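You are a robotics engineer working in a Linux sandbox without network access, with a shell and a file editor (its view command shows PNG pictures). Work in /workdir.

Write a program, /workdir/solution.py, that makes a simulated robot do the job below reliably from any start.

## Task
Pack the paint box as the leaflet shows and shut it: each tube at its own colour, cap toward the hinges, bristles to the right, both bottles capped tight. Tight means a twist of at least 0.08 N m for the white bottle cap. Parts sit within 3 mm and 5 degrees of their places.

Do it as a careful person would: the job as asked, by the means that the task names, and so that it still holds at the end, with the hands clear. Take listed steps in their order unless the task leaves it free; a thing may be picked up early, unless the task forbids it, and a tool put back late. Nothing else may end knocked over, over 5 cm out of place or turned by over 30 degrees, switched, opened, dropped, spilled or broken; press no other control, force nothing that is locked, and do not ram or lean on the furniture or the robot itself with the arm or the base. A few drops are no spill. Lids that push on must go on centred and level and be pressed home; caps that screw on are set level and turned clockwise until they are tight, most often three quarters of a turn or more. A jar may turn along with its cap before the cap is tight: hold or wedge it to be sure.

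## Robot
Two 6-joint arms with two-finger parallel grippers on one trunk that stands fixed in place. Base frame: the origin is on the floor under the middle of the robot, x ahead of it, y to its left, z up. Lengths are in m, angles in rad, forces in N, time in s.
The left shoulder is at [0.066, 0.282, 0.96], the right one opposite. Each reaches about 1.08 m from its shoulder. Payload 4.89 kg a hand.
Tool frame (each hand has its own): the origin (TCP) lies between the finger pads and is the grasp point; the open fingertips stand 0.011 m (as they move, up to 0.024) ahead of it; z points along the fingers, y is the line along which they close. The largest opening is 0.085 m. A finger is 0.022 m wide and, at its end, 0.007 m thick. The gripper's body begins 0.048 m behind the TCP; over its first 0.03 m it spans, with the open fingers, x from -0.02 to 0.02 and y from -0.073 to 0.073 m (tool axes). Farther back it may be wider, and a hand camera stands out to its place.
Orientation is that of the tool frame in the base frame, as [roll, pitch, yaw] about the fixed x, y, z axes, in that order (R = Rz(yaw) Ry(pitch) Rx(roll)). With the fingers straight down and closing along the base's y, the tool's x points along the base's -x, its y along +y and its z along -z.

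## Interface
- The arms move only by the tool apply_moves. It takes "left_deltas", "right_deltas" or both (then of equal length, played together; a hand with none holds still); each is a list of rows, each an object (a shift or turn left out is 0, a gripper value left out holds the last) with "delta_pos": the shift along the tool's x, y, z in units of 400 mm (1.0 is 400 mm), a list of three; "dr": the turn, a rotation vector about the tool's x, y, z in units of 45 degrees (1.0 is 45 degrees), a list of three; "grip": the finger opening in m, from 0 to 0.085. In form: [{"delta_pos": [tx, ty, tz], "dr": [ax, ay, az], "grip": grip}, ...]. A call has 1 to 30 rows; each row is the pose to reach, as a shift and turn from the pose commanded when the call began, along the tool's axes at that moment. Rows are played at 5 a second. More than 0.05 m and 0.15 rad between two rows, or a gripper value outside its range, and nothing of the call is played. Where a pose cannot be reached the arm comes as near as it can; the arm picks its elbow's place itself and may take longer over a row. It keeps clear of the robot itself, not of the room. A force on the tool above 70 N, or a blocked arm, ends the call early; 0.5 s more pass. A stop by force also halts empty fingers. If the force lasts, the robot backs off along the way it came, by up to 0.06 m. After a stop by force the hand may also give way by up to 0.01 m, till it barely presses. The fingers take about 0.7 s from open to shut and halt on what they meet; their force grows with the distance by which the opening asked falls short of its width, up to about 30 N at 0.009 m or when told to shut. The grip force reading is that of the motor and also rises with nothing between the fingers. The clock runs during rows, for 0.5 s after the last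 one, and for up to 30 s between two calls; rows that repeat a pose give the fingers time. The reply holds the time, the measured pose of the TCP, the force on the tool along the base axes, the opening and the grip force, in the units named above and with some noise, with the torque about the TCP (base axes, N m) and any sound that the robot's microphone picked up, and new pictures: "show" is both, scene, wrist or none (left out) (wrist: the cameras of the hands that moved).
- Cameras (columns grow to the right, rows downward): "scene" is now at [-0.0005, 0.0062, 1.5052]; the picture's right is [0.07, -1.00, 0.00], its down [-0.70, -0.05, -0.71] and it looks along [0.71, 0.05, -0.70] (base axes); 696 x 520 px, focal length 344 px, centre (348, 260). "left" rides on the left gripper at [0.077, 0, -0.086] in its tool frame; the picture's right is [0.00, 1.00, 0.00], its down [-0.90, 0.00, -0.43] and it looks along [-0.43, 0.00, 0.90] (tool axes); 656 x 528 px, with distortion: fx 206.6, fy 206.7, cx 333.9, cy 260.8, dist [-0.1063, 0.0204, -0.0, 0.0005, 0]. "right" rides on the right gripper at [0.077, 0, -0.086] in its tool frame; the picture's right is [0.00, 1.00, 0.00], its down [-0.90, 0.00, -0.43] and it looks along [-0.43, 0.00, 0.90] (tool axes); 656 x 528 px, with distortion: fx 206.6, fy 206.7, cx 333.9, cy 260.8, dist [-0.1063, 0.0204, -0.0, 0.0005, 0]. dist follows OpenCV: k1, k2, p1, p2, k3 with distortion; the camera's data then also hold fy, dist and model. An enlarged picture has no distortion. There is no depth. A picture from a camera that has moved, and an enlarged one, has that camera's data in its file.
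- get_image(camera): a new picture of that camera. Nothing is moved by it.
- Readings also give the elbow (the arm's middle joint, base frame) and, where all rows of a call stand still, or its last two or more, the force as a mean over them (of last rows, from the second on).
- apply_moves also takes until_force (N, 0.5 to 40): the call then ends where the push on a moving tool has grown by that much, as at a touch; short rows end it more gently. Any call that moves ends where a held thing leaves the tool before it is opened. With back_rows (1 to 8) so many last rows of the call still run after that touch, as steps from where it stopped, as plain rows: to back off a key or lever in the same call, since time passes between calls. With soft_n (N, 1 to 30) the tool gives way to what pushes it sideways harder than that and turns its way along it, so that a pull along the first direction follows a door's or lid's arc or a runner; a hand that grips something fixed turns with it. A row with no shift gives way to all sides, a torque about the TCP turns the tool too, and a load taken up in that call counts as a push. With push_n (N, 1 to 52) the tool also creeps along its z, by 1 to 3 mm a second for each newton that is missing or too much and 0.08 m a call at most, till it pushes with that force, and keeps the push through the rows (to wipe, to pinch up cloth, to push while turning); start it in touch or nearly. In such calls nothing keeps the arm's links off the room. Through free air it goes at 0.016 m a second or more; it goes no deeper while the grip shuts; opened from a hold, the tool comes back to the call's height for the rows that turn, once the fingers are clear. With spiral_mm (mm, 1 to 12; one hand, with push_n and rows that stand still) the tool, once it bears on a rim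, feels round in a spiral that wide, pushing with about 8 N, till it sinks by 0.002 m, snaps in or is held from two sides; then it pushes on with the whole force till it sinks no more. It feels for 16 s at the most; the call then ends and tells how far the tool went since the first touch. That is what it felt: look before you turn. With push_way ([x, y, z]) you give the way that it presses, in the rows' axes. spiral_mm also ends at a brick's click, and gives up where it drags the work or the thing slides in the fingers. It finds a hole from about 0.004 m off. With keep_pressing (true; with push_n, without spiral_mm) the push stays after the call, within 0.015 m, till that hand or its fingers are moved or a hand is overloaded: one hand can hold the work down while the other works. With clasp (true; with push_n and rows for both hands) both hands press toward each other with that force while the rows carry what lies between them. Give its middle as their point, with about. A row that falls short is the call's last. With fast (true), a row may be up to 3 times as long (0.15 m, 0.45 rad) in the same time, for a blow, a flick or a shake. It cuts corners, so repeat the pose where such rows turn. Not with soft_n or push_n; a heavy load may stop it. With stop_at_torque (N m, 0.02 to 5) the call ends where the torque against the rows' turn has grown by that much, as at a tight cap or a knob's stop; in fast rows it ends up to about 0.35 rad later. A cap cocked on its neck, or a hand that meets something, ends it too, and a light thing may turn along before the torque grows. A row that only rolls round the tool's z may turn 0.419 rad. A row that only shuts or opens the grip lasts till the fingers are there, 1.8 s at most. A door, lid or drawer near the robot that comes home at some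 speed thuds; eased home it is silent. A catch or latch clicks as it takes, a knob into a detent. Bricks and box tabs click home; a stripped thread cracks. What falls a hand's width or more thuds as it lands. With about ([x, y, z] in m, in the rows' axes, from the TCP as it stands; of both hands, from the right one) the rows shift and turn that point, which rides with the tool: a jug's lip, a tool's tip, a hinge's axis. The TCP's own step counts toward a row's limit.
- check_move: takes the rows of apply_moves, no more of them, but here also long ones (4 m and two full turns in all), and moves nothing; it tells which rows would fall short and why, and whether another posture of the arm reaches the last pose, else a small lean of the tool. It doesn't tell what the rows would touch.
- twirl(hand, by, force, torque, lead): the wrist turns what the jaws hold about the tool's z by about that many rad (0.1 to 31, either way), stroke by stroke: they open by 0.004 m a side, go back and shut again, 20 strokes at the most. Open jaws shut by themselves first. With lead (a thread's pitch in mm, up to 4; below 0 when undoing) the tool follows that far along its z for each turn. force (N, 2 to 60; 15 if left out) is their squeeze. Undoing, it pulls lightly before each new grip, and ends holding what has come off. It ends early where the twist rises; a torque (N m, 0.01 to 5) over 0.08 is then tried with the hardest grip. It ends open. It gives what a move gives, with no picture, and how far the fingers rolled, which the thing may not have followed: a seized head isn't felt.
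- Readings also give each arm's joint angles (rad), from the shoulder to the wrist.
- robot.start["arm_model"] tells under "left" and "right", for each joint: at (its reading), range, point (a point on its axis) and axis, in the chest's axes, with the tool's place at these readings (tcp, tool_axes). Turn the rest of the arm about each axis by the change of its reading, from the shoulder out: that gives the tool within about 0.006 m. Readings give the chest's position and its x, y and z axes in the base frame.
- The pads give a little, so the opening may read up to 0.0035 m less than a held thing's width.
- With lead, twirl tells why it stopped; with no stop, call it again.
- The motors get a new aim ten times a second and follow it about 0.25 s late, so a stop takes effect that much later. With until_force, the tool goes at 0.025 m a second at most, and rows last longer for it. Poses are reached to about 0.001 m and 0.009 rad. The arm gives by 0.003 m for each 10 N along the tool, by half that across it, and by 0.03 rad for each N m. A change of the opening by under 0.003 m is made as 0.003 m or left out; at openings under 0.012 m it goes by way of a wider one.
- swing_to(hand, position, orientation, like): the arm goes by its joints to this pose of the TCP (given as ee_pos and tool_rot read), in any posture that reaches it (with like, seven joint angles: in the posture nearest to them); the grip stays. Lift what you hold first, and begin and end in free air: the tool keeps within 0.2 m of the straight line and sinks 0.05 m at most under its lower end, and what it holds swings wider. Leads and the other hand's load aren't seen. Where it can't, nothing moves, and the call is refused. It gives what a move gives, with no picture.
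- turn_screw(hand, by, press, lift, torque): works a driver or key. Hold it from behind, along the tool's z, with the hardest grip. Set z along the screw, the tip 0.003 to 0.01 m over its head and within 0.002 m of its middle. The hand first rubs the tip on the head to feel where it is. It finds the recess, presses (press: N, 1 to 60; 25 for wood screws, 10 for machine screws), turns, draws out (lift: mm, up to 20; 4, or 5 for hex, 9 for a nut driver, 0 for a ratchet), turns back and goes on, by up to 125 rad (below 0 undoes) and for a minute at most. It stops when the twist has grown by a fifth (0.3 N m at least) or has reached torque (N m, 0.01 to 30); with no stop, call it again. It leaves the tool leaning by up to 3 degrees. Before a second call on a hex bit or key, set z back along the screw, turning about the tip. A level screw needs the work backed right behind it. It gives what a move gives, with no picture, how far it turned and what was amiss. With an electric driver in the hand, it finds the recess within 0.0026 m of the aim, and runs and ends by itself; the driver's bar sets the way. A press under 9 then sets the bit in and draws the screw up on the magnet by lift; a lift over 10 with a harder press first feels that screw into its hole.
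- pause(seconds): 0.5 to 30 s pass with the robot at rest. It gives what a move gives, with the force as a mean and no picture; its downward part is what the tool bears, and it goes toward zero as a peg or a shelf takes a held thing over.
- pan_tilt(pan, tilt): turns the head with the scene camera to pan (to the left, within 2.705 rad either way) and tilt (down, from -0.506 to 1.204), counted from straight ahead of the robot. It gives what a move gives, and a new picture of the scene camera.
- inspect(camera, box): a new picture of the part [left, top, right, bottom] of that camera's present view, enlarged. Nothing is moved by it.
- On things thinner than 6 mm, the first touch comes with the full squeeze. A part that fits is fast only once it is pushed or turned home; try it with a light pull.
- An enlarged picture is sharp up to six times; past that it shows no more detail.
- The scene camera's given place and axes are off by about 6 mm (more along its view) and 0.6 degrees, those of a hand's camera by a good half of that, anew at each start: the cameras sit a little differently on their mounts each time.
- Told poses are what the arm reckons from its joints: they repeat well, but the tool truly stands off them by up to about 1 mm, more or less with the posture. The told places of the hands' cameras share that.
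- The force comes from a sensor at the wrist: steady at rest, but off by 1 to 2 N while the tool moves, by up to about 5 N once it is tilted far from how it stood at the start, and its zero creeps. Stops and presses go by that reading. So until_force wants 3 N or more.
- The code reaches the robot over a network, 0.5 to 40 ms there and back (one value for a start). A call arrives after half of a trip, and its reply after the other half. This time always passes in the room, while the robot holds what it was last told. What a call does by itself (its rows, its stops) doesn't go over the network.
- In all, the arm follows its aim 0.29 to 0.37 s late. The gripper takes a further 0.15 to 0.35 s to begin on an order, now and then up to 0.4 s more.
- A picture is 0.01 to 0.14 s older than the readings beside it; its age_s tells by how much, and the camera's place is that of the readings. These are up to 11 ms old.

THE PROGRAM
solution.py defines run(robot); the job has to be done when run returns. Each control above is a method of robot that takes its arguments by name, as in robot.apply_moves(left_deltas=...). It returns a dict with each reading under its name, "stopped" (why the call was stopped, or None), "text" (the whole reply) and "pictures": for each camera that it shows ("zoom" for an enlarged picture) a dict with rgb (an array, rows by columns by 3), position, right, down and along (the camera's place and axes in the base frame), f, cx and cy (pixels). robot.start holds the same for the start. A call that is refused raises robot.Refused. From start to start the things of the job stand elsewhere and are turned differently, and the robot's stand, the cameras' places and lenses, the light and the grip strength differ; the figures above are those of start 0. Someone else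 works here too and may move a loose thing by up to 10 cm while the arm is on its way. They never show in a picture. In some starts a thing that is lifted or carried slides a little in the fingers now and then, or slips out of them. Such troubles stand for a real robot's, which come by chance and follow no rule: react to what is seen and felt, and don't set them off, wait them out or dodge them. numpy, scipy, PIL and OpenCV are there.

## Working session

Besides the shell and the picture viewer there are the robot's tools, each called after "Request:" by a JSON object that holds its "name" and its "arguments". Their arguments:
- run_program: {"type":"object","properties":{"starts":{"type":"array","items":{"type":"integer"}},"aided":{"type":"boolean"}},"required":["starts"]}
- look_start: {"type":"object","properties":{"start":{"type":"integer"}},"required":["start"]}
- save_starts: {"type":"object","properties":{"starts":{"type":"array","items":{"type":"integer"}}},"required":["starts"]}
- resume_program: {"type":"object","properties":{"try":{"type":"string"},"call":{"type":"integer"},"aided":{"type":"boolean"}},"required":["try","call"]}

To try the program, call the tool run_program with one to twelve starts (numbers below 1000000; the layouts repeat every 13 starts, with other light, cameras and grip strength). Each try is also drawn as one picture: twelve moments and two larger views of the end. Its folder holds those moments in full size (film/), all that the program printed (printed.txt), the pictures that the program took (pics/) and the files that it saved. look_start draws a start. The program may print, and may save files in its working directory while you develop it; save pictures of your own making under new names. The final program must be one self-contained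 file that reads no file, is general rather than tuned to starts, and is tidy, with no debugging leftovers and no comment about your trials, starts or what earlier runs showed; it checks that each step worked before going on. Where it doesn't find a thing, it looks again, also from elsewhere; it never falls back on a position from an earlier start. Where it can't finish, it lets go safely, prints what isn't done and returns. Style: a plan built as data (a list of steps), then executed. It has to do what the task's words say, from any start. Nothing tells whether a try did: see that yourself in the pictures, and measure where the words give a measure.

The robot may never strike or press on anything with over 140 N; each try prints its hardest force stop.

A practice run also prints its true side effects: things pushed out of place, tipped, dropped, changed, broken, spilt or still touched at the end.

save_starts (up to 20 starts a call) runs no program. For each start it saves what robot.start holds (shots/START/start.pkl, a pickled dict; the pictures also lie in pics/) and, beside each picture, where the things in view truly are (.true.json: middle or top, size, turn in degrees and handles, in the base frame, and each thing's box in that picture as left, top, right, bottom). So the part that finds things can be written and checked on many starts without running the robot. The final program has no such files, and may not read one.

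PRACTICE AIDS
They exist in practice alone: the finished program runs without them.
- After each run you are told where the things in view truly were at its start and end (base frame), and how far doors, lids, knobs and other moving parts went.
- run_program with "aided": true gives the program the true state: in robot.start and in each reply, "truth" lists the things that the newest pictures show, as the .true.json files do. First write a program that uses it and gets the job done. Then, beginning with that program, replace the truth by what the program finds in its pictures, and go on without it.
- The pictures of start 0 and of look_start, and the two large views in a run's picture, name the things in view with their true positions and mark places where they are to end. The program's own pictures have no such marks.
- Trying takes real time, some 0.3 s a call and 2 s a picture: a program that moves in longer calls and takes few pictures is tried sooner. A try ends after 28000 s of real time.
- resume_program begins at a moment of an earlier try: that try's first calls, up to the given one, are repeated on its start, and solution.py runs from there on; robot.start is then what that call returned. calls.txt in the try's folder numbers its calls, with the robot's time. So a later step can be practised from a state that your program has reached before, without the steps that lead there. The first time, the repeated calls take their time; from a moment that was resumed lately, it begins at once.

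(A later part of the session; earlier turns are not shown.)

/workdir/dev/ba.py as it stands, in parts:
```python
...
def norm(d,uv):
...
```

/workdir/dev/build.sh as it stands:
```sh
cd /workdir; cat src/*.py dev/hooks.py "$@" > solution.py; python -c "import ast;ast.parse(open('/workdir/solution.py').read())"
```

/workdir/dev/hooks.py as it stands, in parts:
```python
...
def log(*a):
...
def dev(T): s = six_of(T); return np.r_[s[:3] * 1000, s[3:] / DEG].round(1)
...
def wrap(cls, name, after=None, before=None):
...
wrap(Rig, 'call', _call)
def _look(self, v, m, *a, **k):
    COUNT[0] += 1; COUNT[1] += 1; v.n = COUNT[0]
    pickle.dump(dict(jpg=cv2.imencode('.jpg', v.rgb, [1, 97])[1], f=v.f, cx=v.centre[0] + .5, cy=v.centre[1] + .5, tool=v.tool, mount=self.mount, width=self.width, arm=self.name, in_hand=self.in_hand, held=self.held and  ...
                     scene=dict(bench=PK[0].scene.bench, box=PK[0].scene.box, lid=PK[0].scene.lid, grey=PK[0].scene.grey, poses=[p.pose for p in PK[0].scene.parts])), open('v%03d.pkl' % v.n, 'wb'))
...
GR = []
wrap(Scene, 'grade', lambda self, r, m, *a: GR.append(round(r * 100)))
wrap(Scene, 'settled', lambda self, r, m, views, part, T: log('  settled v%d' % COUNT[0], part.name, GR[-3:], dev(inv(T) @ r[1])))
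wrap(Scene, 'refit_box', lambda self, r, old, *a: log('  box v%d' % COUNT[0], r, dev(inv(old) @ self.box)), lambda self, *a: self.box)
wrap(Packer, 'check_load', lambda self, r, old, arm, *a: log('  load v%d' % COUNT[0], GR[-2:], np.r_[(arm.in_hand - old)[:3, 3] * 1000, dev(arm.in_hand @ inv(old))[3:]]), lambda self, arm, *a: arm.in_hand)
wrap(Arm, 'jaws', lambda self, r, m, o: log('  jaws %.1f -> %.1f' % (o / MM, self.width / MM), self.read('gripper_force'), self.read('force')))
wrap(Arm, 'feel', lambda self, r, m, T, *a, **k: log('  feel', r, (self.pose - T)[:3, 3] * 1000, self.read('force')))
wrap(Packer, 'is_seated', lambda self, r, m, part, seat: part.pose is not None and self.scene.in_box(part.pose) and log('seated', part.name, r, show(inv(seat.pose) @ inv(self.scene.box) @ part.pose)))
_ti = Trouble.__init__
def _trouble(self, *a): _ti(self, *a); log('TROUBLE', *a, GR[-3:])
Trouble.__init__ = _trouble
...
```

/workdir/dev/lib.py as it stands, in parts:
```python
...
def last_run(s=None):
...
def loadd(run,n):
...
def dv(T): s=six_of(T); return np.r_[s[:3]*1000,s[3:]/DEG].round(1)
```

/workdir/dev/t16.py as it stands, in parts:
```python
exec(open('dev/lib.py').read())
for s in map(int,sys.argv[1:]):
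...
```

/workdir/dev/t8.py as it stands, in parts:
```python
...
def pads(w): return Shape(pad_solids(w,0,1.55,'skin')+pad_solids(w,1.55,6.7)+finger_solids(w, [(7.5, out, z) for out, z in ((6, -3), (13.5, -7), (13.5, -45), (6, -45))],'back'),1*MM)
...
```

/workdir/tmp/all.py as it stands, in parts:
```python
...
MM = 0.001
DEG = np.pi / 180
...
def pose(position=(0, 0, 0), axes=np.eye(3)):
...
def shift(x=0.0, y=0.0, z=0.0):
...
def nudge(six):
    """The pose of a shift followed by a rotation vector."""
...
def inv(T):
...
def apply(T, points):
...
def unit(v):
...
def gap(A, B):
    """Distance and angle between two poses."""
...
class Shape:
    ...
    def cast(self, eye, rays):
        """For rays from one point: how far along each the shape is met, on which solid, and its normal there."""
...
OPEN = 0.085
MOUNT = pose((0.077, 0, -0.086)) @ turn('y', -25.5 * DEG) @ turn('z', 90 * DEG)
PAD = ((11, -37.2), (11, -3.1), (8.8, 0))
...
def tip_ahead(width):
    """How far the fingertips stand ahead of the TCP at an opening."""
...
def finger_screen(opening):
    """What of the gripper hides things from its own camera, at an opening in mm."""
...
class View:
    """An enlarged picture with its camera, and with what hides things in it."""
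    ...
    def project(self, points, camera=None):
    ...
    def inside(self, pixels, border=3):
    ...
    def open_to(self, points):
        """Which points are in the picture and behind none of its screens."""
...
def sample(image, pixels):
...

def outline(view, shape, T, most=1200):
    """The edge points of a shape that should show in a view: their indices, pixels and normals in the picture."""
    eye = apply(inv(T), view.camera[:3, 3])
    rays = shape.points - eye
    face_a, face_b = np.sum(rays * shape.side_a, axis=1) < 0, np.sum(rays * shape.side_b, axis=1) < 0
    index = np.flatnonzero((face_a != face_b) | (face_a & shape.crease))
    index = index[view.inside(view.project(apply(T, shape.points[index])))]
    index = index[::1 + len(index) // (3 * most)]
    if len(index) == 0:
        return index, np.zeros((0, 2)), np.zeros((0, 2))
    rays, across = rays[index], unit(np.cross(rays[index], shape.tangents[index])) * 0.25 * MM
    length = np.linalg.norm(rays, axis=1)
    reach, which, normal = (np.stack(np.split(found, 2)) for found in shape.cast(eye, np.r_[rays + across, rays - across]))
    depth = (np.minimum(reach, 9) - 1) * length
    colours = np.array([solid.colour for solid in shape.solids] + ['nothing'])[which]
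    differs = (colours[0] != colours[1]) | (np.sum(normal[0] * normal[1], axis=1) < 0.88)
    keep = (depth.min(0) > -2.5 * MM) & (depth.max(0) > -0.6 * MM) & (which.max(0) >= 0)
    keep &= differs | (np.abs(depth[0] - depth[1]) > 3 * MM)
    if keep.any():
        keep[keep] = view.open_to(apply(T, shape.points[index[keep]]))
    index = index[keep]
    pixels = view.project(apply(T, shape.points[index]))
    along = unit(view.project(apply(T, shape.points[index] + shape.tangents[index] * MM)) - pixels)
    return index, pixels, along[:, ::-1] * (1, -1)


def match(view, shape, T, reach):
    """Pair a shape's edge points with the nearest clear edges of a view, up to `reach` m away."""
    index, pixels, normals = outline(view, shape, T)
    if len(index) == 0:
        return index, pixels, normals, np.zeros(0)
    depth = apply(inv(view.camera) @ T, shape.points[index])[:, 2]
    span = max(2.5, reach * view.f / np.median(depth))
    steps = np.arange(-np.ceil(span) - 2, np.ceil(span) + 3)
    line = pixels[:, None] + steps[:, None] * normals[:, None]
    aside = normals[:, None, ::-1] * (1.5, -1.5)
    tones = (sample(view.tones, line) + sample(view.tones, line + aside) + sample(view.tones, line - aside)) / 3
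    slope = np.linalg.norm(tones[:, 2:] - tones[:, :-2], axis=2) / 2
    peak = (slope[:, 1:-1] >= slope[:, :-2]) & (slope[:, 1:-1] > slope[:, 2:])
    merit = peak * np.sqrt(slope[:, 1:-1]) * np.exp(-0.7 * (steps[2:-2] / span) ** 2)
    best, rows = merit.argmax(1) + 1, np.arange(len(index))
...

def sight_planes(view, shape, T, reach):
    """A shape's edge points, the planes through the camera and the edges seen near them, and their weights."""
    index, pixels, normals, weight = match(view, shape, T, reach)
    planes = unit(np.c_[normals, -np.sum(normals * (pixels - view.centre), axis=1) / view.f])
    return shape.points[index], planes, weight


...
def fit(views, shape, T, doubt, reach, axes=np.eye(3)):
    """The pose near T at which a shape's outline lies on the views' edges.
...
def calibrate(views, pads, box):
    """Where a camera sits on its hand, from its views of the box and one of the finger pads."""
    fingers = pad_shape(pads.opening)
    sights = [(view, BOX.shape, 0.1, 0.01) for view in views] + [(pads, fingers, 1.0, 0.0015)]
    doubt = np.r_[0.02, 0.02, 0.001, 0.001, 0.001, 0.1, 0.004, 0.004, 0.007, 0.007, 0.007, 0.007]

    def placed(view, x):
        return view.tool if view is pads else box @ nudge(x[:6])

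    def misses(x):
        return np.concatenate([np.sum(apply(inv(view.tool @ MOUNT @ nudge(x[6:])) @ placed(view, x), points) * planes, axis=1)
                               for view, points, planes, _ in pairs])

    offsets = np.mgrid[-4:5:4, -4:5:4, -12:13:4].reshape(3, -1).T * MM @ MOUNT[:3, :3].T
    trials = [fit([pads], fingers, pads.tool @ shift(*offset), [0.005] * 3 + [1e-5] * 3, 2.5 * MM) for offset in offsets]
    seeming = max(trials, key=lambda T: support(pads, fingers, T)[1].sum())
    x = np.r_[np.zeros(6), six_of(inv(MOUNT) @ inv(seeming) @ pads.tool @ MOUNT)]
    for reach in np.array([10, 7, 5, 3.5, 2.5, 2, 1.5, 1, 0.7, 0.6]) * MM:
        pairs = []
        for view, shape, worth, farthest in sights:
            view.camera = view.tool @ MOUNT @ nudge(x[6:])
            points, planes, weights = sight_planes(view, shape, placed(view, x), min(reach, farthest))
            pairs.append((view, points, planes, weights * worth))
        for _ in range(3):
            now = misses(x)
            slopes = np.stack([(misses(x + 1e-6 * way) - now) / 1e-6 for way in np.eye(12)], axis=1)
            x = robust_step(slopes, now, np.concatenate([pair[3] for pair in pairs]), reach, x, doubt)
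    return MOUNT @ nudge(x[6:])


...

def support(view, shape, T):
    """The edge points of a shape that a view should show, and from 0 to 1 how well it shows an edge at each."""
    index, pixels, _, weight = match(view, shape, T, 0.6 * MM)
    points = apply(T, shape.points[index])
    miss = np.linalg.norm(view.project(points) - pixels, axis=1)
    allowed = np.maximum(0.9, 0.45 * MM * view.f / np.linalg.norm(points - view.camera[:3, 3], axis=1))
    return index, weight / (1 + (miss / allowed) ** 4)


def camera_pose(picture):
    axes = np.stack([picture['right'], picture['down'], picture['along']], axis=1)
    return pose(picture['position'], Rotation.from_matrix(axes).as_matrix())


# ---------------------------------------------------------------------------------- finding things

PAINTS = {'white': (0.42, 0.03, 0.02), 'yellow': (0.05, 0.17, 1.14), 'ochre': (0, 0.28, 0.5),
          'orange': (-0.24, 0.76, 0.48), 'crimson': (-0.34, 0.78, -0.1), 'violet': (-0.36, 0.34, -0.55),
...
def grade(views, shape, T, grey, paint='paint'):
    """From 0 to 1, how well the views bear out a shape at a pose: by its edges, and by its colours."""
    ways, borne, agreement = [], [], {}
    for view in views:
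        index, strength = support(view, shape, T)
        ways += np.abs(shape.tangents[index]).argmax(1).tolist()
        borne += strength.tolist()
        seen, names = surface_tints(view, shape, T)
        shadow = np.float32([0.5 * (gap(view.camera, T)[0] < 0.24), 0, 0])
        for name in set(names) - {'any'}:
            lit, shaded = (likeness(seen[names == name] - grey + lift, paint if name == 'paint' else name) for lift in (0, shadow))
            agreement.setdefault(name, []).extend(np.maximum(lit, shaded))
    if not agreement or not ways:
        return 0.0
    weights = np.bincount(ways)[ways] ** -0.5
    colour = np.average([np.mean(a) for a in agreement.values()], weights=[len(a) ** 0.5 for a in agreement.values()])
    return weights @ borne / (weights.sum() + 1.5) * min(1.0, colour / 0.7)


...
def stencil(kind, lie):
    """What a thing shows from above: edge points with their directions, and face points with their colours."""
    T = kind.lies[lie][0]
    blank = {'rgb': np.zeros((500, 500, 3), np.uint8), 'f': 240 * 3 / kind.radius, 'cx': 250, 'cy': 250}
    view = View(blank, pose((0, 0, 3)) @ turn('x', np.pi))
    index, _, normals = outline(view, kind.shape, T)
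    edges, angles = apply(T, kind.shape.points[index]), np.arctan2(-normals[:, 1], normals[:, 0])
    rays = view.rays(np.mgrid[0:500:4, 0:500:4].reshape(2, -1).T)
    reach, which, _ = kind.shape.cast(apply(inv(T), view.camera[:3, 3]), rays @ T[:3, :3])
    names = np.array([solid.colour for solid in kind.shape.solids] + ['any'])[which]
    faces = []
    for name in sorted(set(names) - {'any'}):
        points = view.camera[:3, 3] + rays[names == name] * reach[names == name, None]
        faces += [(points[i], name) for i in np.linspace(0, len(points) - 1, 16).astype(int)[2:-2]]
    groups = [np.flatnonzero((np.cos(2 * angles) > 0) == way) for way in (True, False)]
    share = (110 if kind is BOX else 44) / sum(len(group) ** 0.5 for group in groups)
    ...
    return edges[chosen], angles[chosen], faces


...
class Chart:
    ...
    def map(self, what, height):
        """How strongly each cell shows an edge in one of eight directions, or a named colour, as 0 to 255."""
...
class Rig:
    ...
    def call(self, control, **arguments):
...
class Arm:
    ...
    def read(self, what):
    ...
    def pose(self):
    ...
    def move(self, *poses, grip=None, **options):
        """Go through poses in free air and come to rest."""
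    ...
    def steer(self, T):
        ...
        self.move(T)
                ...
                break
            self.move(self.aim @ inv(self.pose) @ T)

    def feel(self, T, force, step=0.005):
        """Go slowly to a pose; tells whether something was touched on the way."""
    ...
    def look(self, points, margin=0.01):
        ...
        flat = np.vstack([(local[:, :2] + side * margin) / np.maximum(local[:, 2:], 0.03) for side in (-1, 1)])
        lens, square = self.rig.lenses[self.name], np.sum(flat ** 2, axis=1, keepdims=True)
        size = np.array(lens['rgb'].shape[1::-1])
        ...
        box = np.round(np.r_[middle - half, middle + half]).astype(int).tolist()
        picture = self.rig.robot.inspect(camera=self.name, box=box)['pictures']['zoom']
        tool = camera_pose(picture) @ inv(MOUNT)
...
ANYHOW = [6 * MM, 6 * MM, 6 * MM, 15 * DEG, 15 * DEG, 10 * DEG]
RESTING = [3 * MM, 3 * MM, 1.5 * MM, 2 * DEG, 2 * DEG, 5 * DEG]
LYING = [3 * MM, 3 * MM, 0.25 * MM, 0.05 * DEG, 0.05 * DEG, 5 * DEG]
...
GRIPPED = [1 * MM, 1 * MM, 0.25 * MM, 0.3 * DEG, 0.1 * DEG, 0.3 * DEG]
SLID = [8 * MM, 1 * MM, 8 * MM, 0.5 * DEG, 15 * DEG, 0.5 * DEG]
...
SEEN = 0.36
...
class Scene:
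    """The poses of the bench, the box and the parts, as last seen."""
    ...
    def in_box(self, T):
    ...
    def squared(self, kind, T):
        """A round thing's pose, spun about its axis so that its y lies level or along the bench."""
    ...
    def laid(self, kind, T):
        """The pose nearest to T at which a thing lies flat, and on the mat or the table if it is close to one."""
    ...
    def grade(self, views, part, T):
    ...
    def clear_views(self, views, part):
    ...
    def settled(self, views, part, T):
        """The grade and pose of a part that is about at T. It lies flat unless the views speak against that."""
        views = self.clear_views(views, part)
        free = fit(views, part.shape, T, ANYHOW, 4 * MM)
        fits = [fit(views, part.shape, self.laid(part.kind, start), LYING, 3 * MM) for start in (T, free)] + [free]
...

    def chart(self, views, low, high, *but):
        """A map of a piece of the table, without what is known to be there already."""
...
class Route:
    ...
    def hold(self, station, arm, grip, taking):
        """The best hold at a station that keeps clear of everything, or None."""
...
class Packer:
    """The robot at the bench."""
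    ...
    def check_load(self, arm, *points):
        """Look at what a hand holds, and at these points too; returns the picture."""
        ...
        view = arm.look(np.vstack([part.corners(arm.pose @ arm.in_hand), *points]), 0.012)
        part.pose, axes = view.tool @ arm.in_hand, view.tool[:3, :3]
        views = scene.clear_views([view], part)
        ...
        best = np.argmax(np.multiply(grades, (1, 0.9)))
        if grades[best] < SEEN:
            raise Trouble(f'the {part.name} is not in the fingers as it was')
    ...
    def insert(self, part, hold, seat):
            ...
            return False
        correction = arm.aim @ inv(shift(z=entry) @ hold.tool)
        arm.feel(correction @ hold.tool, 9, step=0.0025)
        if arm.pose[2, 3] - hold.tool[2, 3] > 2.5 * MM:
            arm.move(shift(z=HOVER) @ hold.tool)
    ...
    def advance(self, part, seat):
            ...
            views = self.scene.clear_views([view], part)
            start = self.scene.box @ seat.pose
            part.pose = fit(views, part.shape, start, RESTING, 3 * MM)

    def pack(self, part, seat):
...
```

```bash
cd /workdir && cat > dev/ed.py <<'E'
import os; os.chdir('/workdir')
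def sub(f,a,b):
    import glob; f=glob.glob('src/%s*'%f)[0] if '/' not in f else f
    s=open(f).read(); assert s.count(a)==1,(f,a[:80],s.count(a)); open(f,'w').write(s.replace(a,b))
def between(f,a,z,b):
    "replace from the start of a up to (not including) z"
    import glob; f=glob.glob('src/%s*'%f)[0] if '/' not in f else f
    s=open(f).read(); assert s.count(a)==1,(f,a[:80],s.count(a)); i=s.index(a); j=s.index(z,i+1) if z else len(s); open(f,'w').write(s[:i]+b+s[j:])
E
python - <<'E'
exec(open('/workdir/dev/ed.py').read())
between('30','def outline(','def sight_planes','''def outline(view, shape, T, most=1200):
    """The edge points of a shape that should show in a view: their indices, pixels, normals in the picture and worth.

    A crease is worth less than a silhouette, and nothing if it is too close to one to be told from it.
    """
    eye = apply(inv(T), view.camera[:3, 3])
    rays = shape.points - eye
    face_a, face_b = np.sum(rays * shape.side_a, axis=1) < 0, np.sum(rays * shape.side_b, axis=1) < 0
    index = np.flatnonzero((face_a != face_b) | (face_a & shape.crease))
    index = index[view.inside(view.project(apply(T, shape.points[index])))]
    index = index[::1 + len(index) // (3 * most)]
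    if len(index) == 0:
        return index, np.zeros((0, 2)), np.zeros((0, 2)), np.zeros(0)
    rays, across = rays[index], unit(np.cross(rays[index], shape.tangents[index]))
    length = np.linalg.norm(rays, axis=1)
    beside = [rays + across * step for size in (0.25 * MM, 3.5 * length[:, None] / view.f) for step in (size, -size)]
    reach, which, normal = (np.stack(np.split(found, 4)) for found in shape.cast(eye, np.vstack(beside)))
    depth = (np.minimum(reach[:2], 9) - 1) * length
    colours = np.array([solid.colour for solid in shape.solids] + ['nothing'])[which]
    crease = (colours[0] != colours[1]) | (np.sum(normal[0] * normal[1], axis=1) < 0.88)
    silhouette = np.abs(depth[0] - depth[1]) > 3 * MM
    keep = (depth.min(0) > -2.5 * MM) & (depth.max(0) > -0.6 * MM) & (silhouette | crease & (which.min(0) >= 0))
    if keep.any():
        keep[keep] = view.open_to(apply(T, shape.points[index[keep]]))
    index = index[keep]
    pixels = view.project(apply(T, shape.points[index]))
    along = unit(view.project(apply(T, shape.points[index] + shape.tangents[index] * MM)) - pixels)
    return index, pixels, along[:, ::-1] * (1, -1), np.where(silhouette, 1.0, 0.6)[keep]


def evened(shape, index, worth):
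    """The worth of edge points, raised for those that run in a direction in which few do."""
    ways = np.abs(shape.tangents[index]).argmax(1)
    return worth / np.sqrt(np.bincount(ways, worth)[ways])


def match(view, shape, T, reach):
    """Pair a shape's edge points with the nearest clear edges of a view, up to `reach` m away."""
    index, pixels, normals, worth = outline(view, shape, T)
    if len(index) == 0:
        return index, pixels, normals, worth, worth
    depth = apply(inv(view.camera) @ T, shape.points[index])[:, 2]
    span = max(2.5, reach * view.f / np.median(depth))
    steps = np.arange(-np.ceil(span) - 2, np.ceil(span) + 3)
    line = pixels[:, None] + steps[:, None] * normals[:, None]
    aside = normals[:, None, ::-1] * (1.5, -1.5)
    tones = (sample(view.tones, line) + sample(view.tones, line + aside) + sample(view.tones, line - aside)) / 3
    slope = np.linalg.norm(tones[:, 2:] - tones[:, :-2], axis=2) / 2
    peak = (slope[:, 1:-1] >= slope[:, :-2]) & (slope[:, 1:-1] > slope[:, 2:])
    merit = peak * np.sqrt(slope[:, 1:-1]) * np.exp(-0.7 * (steps[2:-2] / span) ** 2)
    best, rows = merit.argmax(1) + 1, np.arange(len(index))
    before, top, after = (slope[rows, best + k] for k in (-1, 0, 1))
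    offset = steps[best + 1] + np.clip(0.5 * (before - after) / np.minimum(before - 2 * top + after, -1e-6), -1, 1)
    strength = top ** 2 / (top ** 2 + 0.25 ** 2) * (merit.max(1) > 0)
    return index, pixels + offset[:, None] * normals, normals, worth, strength


def likeliest(views, shape, T, frame, spans):
    """The pose near T at which a shape's outline meets the most edges, within spans along and about a frame's axes."""
    lever = np.linalg.norm(apply(inv(frame) @ T, shape.corners), axis=1).max()
    steps = np.repeat([0.6 * MM, 0.8 * MM / lever], 3)
    counts = np.minimum(np.array(spans) // steps, 16).astype(int)
    grid = np.array(list(itertools.product(*[np.linspace(-1, 1, 2 * count + 1) * (count > 0) for count in counts])))
    turns, shifts = Rotation.from_rotvec(grid[:, 3:] * spans[3:]).as_matrix(), grid[:, None, :3] * spans[:3]
    score = np.zeros(len(grid))
    for view in views:
        index, _, normals, worth = outline(view, shape, T)
        if len(index):
            worth, few = evened(shape, index, worth), slice(None, None, 1 + len(index) // 160)
            moved = apply(frame, apply(inv(frame) @ T, shape.points[index[few]]) @ turns.transpose(0, 2, 1) + shifts)
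            pixels, across = view.project(moved), normals[few] * max(1.0, 0.4 * MM * view.f / gap(view.camera, T)[0])
            for rows in np.array_split(np.arange(len(grid)), 1 + len(grid) // 9000):
                rise = sample(view.tones, pixels[rows] + across) - sample(view.tones, pixels[rows] - across)
                rise = np.einsum('ijk,ijk->ij', rise, rise)
                score[rows] += rise / (rise + 1) @ worth[few]
    best = np.argmax(score * (1 - 0.06 * np.sum(grid ** 2, axis=1)) - 1e-9 * np.abs(grid).sum(1))
    return frame @ nudge(grid[best] * spans) @ inv(frame) @ T


''')
sub('30','''    index, pixels, normals, weight = match(view, shape, T, reach)
    planes''','''    index, pixels, normals, worth, strength = match(view, shape, T, reach)
    planes''')
sub('30','return shape.points[index], planes, weight','return shape.points[index], planes, worth * strength')
sub('30','''key=lambda T: support(pads, fingers, T)[1].sum())''','''key=lambda T: support([pads], fingers, T))''')
between('30','def support(',None,'''def support(views, shape, T):
    """From 0 to 1, how well the views show the edges that a shape should have at a pose."""
    borne = []
    for view in views:
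        index, pixels, _, worth, strength = match(view, shape, T, 0.6 * MM)
        points = apply(T, shape.points[index])
        miss = np.linalg.norm(view.project(points) - pixels, axis=1)
        allowed = np.maximum(0.9, 0.45 * MM * view.f / np.linalg.norm(points - view.camera[:3, 3], axis=1))
        borne.append((index, worth, strength / (1 + (miss / allowed) ** 4)))
    index, worth, strength = map(np.concatenate, zip(*borne))
    worth = evened(shape, index, worth) if len(index) else worth
    return worth @ strength / (worth.sum() + 1.5)
''')
between('35','''    ways, borne, agreement = [], [], {}''','''        seen, names''','''    agreement = {}
    for view in views:
''')
between('35','''    if not agreement or not ways''','''    colour = np''','''    if not agreement:
        return 0.0
''')
sub('35','weights @ borne / (weights.sum() + 1.5) * min','support(views, shape, T) * min')
sub('35','index, _, normals = outline','index, _, normals, _ = outline')
sub('20','MOUNT = pose((0.077, 0, -0.086))','MOUNT = pose((0.077, 0, -0.086))')
between('50','''        picture = self.rig.robot.inspect''',None,'''        picture, tool = self.rig.call('inspect', camera=self.name, box=box)['pictures']['zoom'], self.pose
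        view = View(picture, tool @ self.mount, [(finger_screen(round(self.width / MM)), tool)])
        view.tool, view.opening = tool, round(self.width / MM, 1)
        return view
''')
sub('50','''        lens, square =''','''        flat[:, 1] = np.minimum(flat[:, 1], 0.62)
        lens, square =''')
sub('50','''            self.move(self.aim @ inv(self.pose) @ T)
''','''            self.move(self.aim @ inv(self.pose) @ T)
        self.aim = T
''')
between('55','''        free = fit(views, part.shape, T, ANYHOW''','''    def chart''','''        flat = self.laid(part.kind, T)
        flat = likeliest(views, part.shape, flat, pose(flat[:3, 3]), [7 * MM, 7 * MM, 0, 0, 0, 4 * DEG])
        fits = fit(views, part.shape, flat, LYING, 1.5 * MM), fit(views, part.shape, T, ANYHOW, 4 * MM)
        grades = [self.grade(views, part, U) for U in fits]
        best = np.argmax(np.multiply(grades, (1, 0.78)))
        return grades[best], self.squared(part.kind, fits[best])

''')
between('70','''        part.pose, axes = view.tool @ arm.in_hand''','''        if grades[best] < SEEN''','''        part.pose, pads = view.tool @ arm.in_hand, view.tool @ shift(z=tip_ahead(arm.width) - 4 * MM)
        views, fits = scene.clear_views([view], part), []
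        for spans, doubt in (([3 * MM, 0, 0, 0, 0, 0], GRIPPED), ([8 * MM, 0, 8 * MM, 0, 18 * DEG, 0], SLID)):
            start = likeliest(views, part.shape, part.pose, pads, spans)
            fits.append(fit(views, part.shape, start, doubt, 1.5 * MM, pads[:3, :3]))
        grades = [support(views, part.shape, T) for T in fits]
        best = np.argmax(np.multiply(grades, (1, 0.88)))
''')
sub('70','''        correction = arm.aim @ inv(shift(z=entry) @ hold.tool)
        arm.feel(correction @ hold.tool, 9, step=0.0025)
''','''        arm.feel(hold.tool, 9, step=0.0025)
''')
sub('75','''            correction = arm.aim @ inv(shift(z=entry) @ hold.tool)
            arm.feel(correction @ shift(z=-2 * MM)''','''            arm.feel(shift(z=-2 * MM)''')
sub('70','''            start = self.scene.box @ seat.pose
''','''            start = self.scene.box @ seat.pose
            start = likeliest(views, part.shape, start, pose(start[:3, 3]), [6 * MM, 6 * MM, 0, 0, 0, 4 * DEG])
''')
sub('70','part.pose = fit(views, part.shape, start, RESTING, 3 * MM)','part.pose = fit(views, part.shape, start, RESTING, 1.5 * MM)')
sub('dev/hooks.py',"def _look(self, v, m, *a, **k):\n    COUNT[0] += 1; COUNT[1] += 1; v.n = COUNT[0]\n","""def camera_pose(picture):
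    return pose(picture['position'], Rotation.from_matrix(np.stack([picture['right'], picture['down'], picture['along']], axis=1)).as_matrix())
def _look(self, v, m, *a, **k):
    COUNT[0] += 1; v.n = COUNT[0]
    log('  told', self.name[0], dev(inv(v.tool) @ camera_pose(self.rig.state['pictures']['zoom']) @ inv(MOUNT)))
""")
sub('dev/hooks.py',"GR[-3:], dev(inv(T)","GR[-2:], dev(inv(T)")
sub('dev/hooks.py',"wrap(Scene, 'grade', lambda self, r, m, *a: GR.append(round(r * 100)))","""wrap(Scene, 'grade', lambda self, r, m, *a: GR.append(round(r * 100)))
SU = []; _support = support
def support(*a): r = _support(*a); SU.append(round(r * 100)); return r""")
sub('dev/hooks.py',"log('  load v%d' % COUNT[0], GR[-2:]","log('  load v%d' % COUNT[0], SU[-2:]")
sub('dev/hooks.py',"log('TROUBLE', *a, GR[-3:])","log('TROUBLE', *a, GR[-2:], SU[-2:])")
sub('dev/hooks.py',"part.pose is not None and self.scene.in_box(part.pose) and","part.pose is not None and not any(a.held for a in self.rig.arms) and self.scene.in_box(part.pose) and")
open('dev/lib.py','a').write('''def camera_pose(picture):
    return pose(picture['position'], Rotation.from_matrix(np.stack([picture['right'], picture['down'], picture['along']], axis=1)).as_matrix())
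def dots(v,shape,T,sc=2,pad=25,gain=1.0):
    i,px,_,_,w=match(v,shape,T,.6*MM); P=v.project(apply(T,shape.points[i])); w=w/(1+(np.linalg.norm(P-px,axis=1)/max(.9,.45*MM*v.f/gap(v.camera,T)[0]))**4)
    im=cv2.resize(np.uint8(255*(v.rgb[...,::-1]/255)**gain),None,fx=sc,fy=sc,interpolation=cv2.INTER_CUBIC); P=(P+.5)*sc-.5
    for q,k in zip(P,w): cv2.circle(im,tuple(np.round(q).astype(int)),1,(0,255*k,255*(1-k)),-1)
    a=np.maximum(P.min(0)-pad,0).astype(int); b=(P.max(0)+pad).astype(int); return im[a[1]:b[1],a[0]:b[0]][::-1,::-1]
''')
E
cat > dev/t20.py <<'E'
exec(open('dev/lib.py').read())
_g=Scene.grade; GR=[]
def g(self,*a): r=_g(self,*a); GR.append(round(100*r)); return r
Scene.grade=g; _s=support; SU=[]
def support(*a): r=_s(*a); SU.append(round(100*r)); return r
for s,n,p in ((0,7,0),(6,10,0),(5,39,7),(4,39,15),(5,44,16),(4,44,17),(4,57,13),(4,48,8)):
    v,S=loadd(last_run(s),n); part=S.parts[p]; t0=time.time(); m,T=S.settled([v],part,part.pose); print(s,n,part.name,GR[-2:],dv(inv(part.pose)@T),'%.1fs'%(time.time()-t0))
class A:
    def look(s,*a): return s.v
for s,n in ((4,40),(6,19),(5,45),(4,59),(6,8),(5,32),(5,37),(5,24),(4,49),(4,45)):
    v,S=loadd(last_run(s),n); a=A(); a.v=v; a.held=S.parts[v.d['held']]; a.pose=v.tool; a.in_hand=old=v.d['in_hand']; a.width=v.d['width']; P=Packer.__new__(Packer); P.scene=S; t0=time.time()
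    P.check_load(a); piv=shift(z=.02); print(s,n,a.held.name,SU[-2:],dv(inv(piv)@a.in_hand@inv(old)@piv),'%.1fs'%(time.time()-t0))
E
python dev/t20.py; (python dev/t16.py 0 1 3 4 5 6 > tmp/o1 2>&1 & python dev/t16.py 7 8 9 10 11 12 > tmp/o2 2>&1; wait; cat tmp/o1 tmp/o2 | cut -d']' -f3-)
```

```text
0 7 white tube [77, 70] [ 0.3  2.  -0.3 -0.2 -0.2  0.1] 0.2s
6 10 white tube [58, 57] [-0.6  2.  -0.4 -0.  -0.1 -0.6] 0.1s
5 39 umber tube [71, 85] [-0.8 -0.5 -0.2 -0.   0.   0.3] 0.1s
4 39 keeper bar [60, 47] [-0.7  0.1  0.5 -0.5 -1.2  0.1] 0.2s
5 44 divider [69, 70] [-0.4 -0.9  1.3 -1.6  0.5 -0.2] 0.1s
4 44 dipper [56, 61] [ 0.5  1.2  1.2 -0.5  0.1  0. ] 0.2s
4 57 cap [33, 42] [ 1.  -0.8 -0.6  0.7 -0.3  0. ] 0.0s
4 48 bottle [78, 79] [-1.3  0.1  1.6 -0.2  0.3  1.3] 0.1s
4 40 keeper bar [55, 60] [ 1.6  0.2 -0.   0.  -0.   0. ] 0.4s
6 19 ochre tube [72, 78] [ 0.7  0.3  0.3 -0.   0.  -0.3] 0.4s
5 45 divider [66, 66] [ 1.4  0.1  0.  -0.1  0.   0.1] 0.2s
4 59 cap [70, 73] [ 0.7  0.1  0.  -0.   0.  -0. ] 0.1s
6 8 white tube [53, 66] [ 2.2  0.1  2.4 -0.  -9.8 -0.1] 0.5s
5 32 blue tube [48, 68] [-0.3  0.2  1.9 -0.1 -7.4 -0.2] 0.3s
5 37 umber tube [65, 75] [ 0.4 -0.2  1.   0.2  0.   0.9] 0.3s
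5 24 crimson tube [59, 65] [ 0.6 -0.9  0.2  0.   0.   0.3] 0.3s
4 49 bottle [62, 76] [-1.5 -0.1  2.1  0.1  0.3 -0.1] 0.3s
4 45 dipper [71, 73] [ 1.3 -0.2 -0.1 -0.  -0.  -0. ] 0.3s
 t 12 34 tube 60/25 bottle 50/11 brush 58/37 cap 61/23 er bar 57/25 ivider 55/42 dipper 41/22 ['tube keeper bar 5']
 t 11 31 tube 59/28 bottle 55/11 brush 60/50 cap 63/31 er bar 64 ivider 63/38 dipper 36/37 ['tube keeper bar 10']
 t 12 33 tube 68/30 bottle 51/12 brush 61/56 cap 69/30 er bar 69/37 ivider 72/43 dipper 48/43 ['tube keeper bar 4']
 t 12 35 tube 66/33 bottle 48/14 brush 50/43 cap 57/34 er bar 52/44 ivider 49/38 dipper 36/25 ['small white paint tube 4']
 t 9 31 tube 68/28 bottle 55/11 brush 60/48 cap 59/30 er bar 58/38 ivider 73/45 dipper 45/19 ['box divider 5']
 t 13 37 tube 67/29 bottle 54/13 brush 64/36 cap 57/26 er bar 56/36 ivider 65/32 dipper 48/34 ['box divider 6']
 t 12 36 tube 66/26 bottle 54/14 brush 58/34 cap 60/23 er bar 62/49 ivider 56/30 dipper 62/25 []
 t 12 36 tube 63/25 bottle 66/13 brush 59/32 cap 67/18 er bar 35/33 ivider 57/39 dipper 51/32 ['tube keeper bar 300']
 t 11 34 tube 65/28 bottle 46/12 brush 60/55 cap 59/26 er bar 61/33 ivider 72/45 dipper 50/19 ['box dipper 6']
 t 12 35 tube 67/39 bottle 47/13 brush 60/38 cap 66/34 er bar 54/31 ivider 52/29 dipper 40/22 ['box divider 4']
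 t 9 35 tube 57/30 bottle 43/11 brush 57/38 cap 54/34 er bar 59/28 ivider 70/50 dipper 45/26 []
 t 9 29 tube 57/26 bottle 42/16 brush 59/37 cap 39/30 er bar 56/37 ivider 72/39 dipper 39/34 ['tube keeper bar 6']
```

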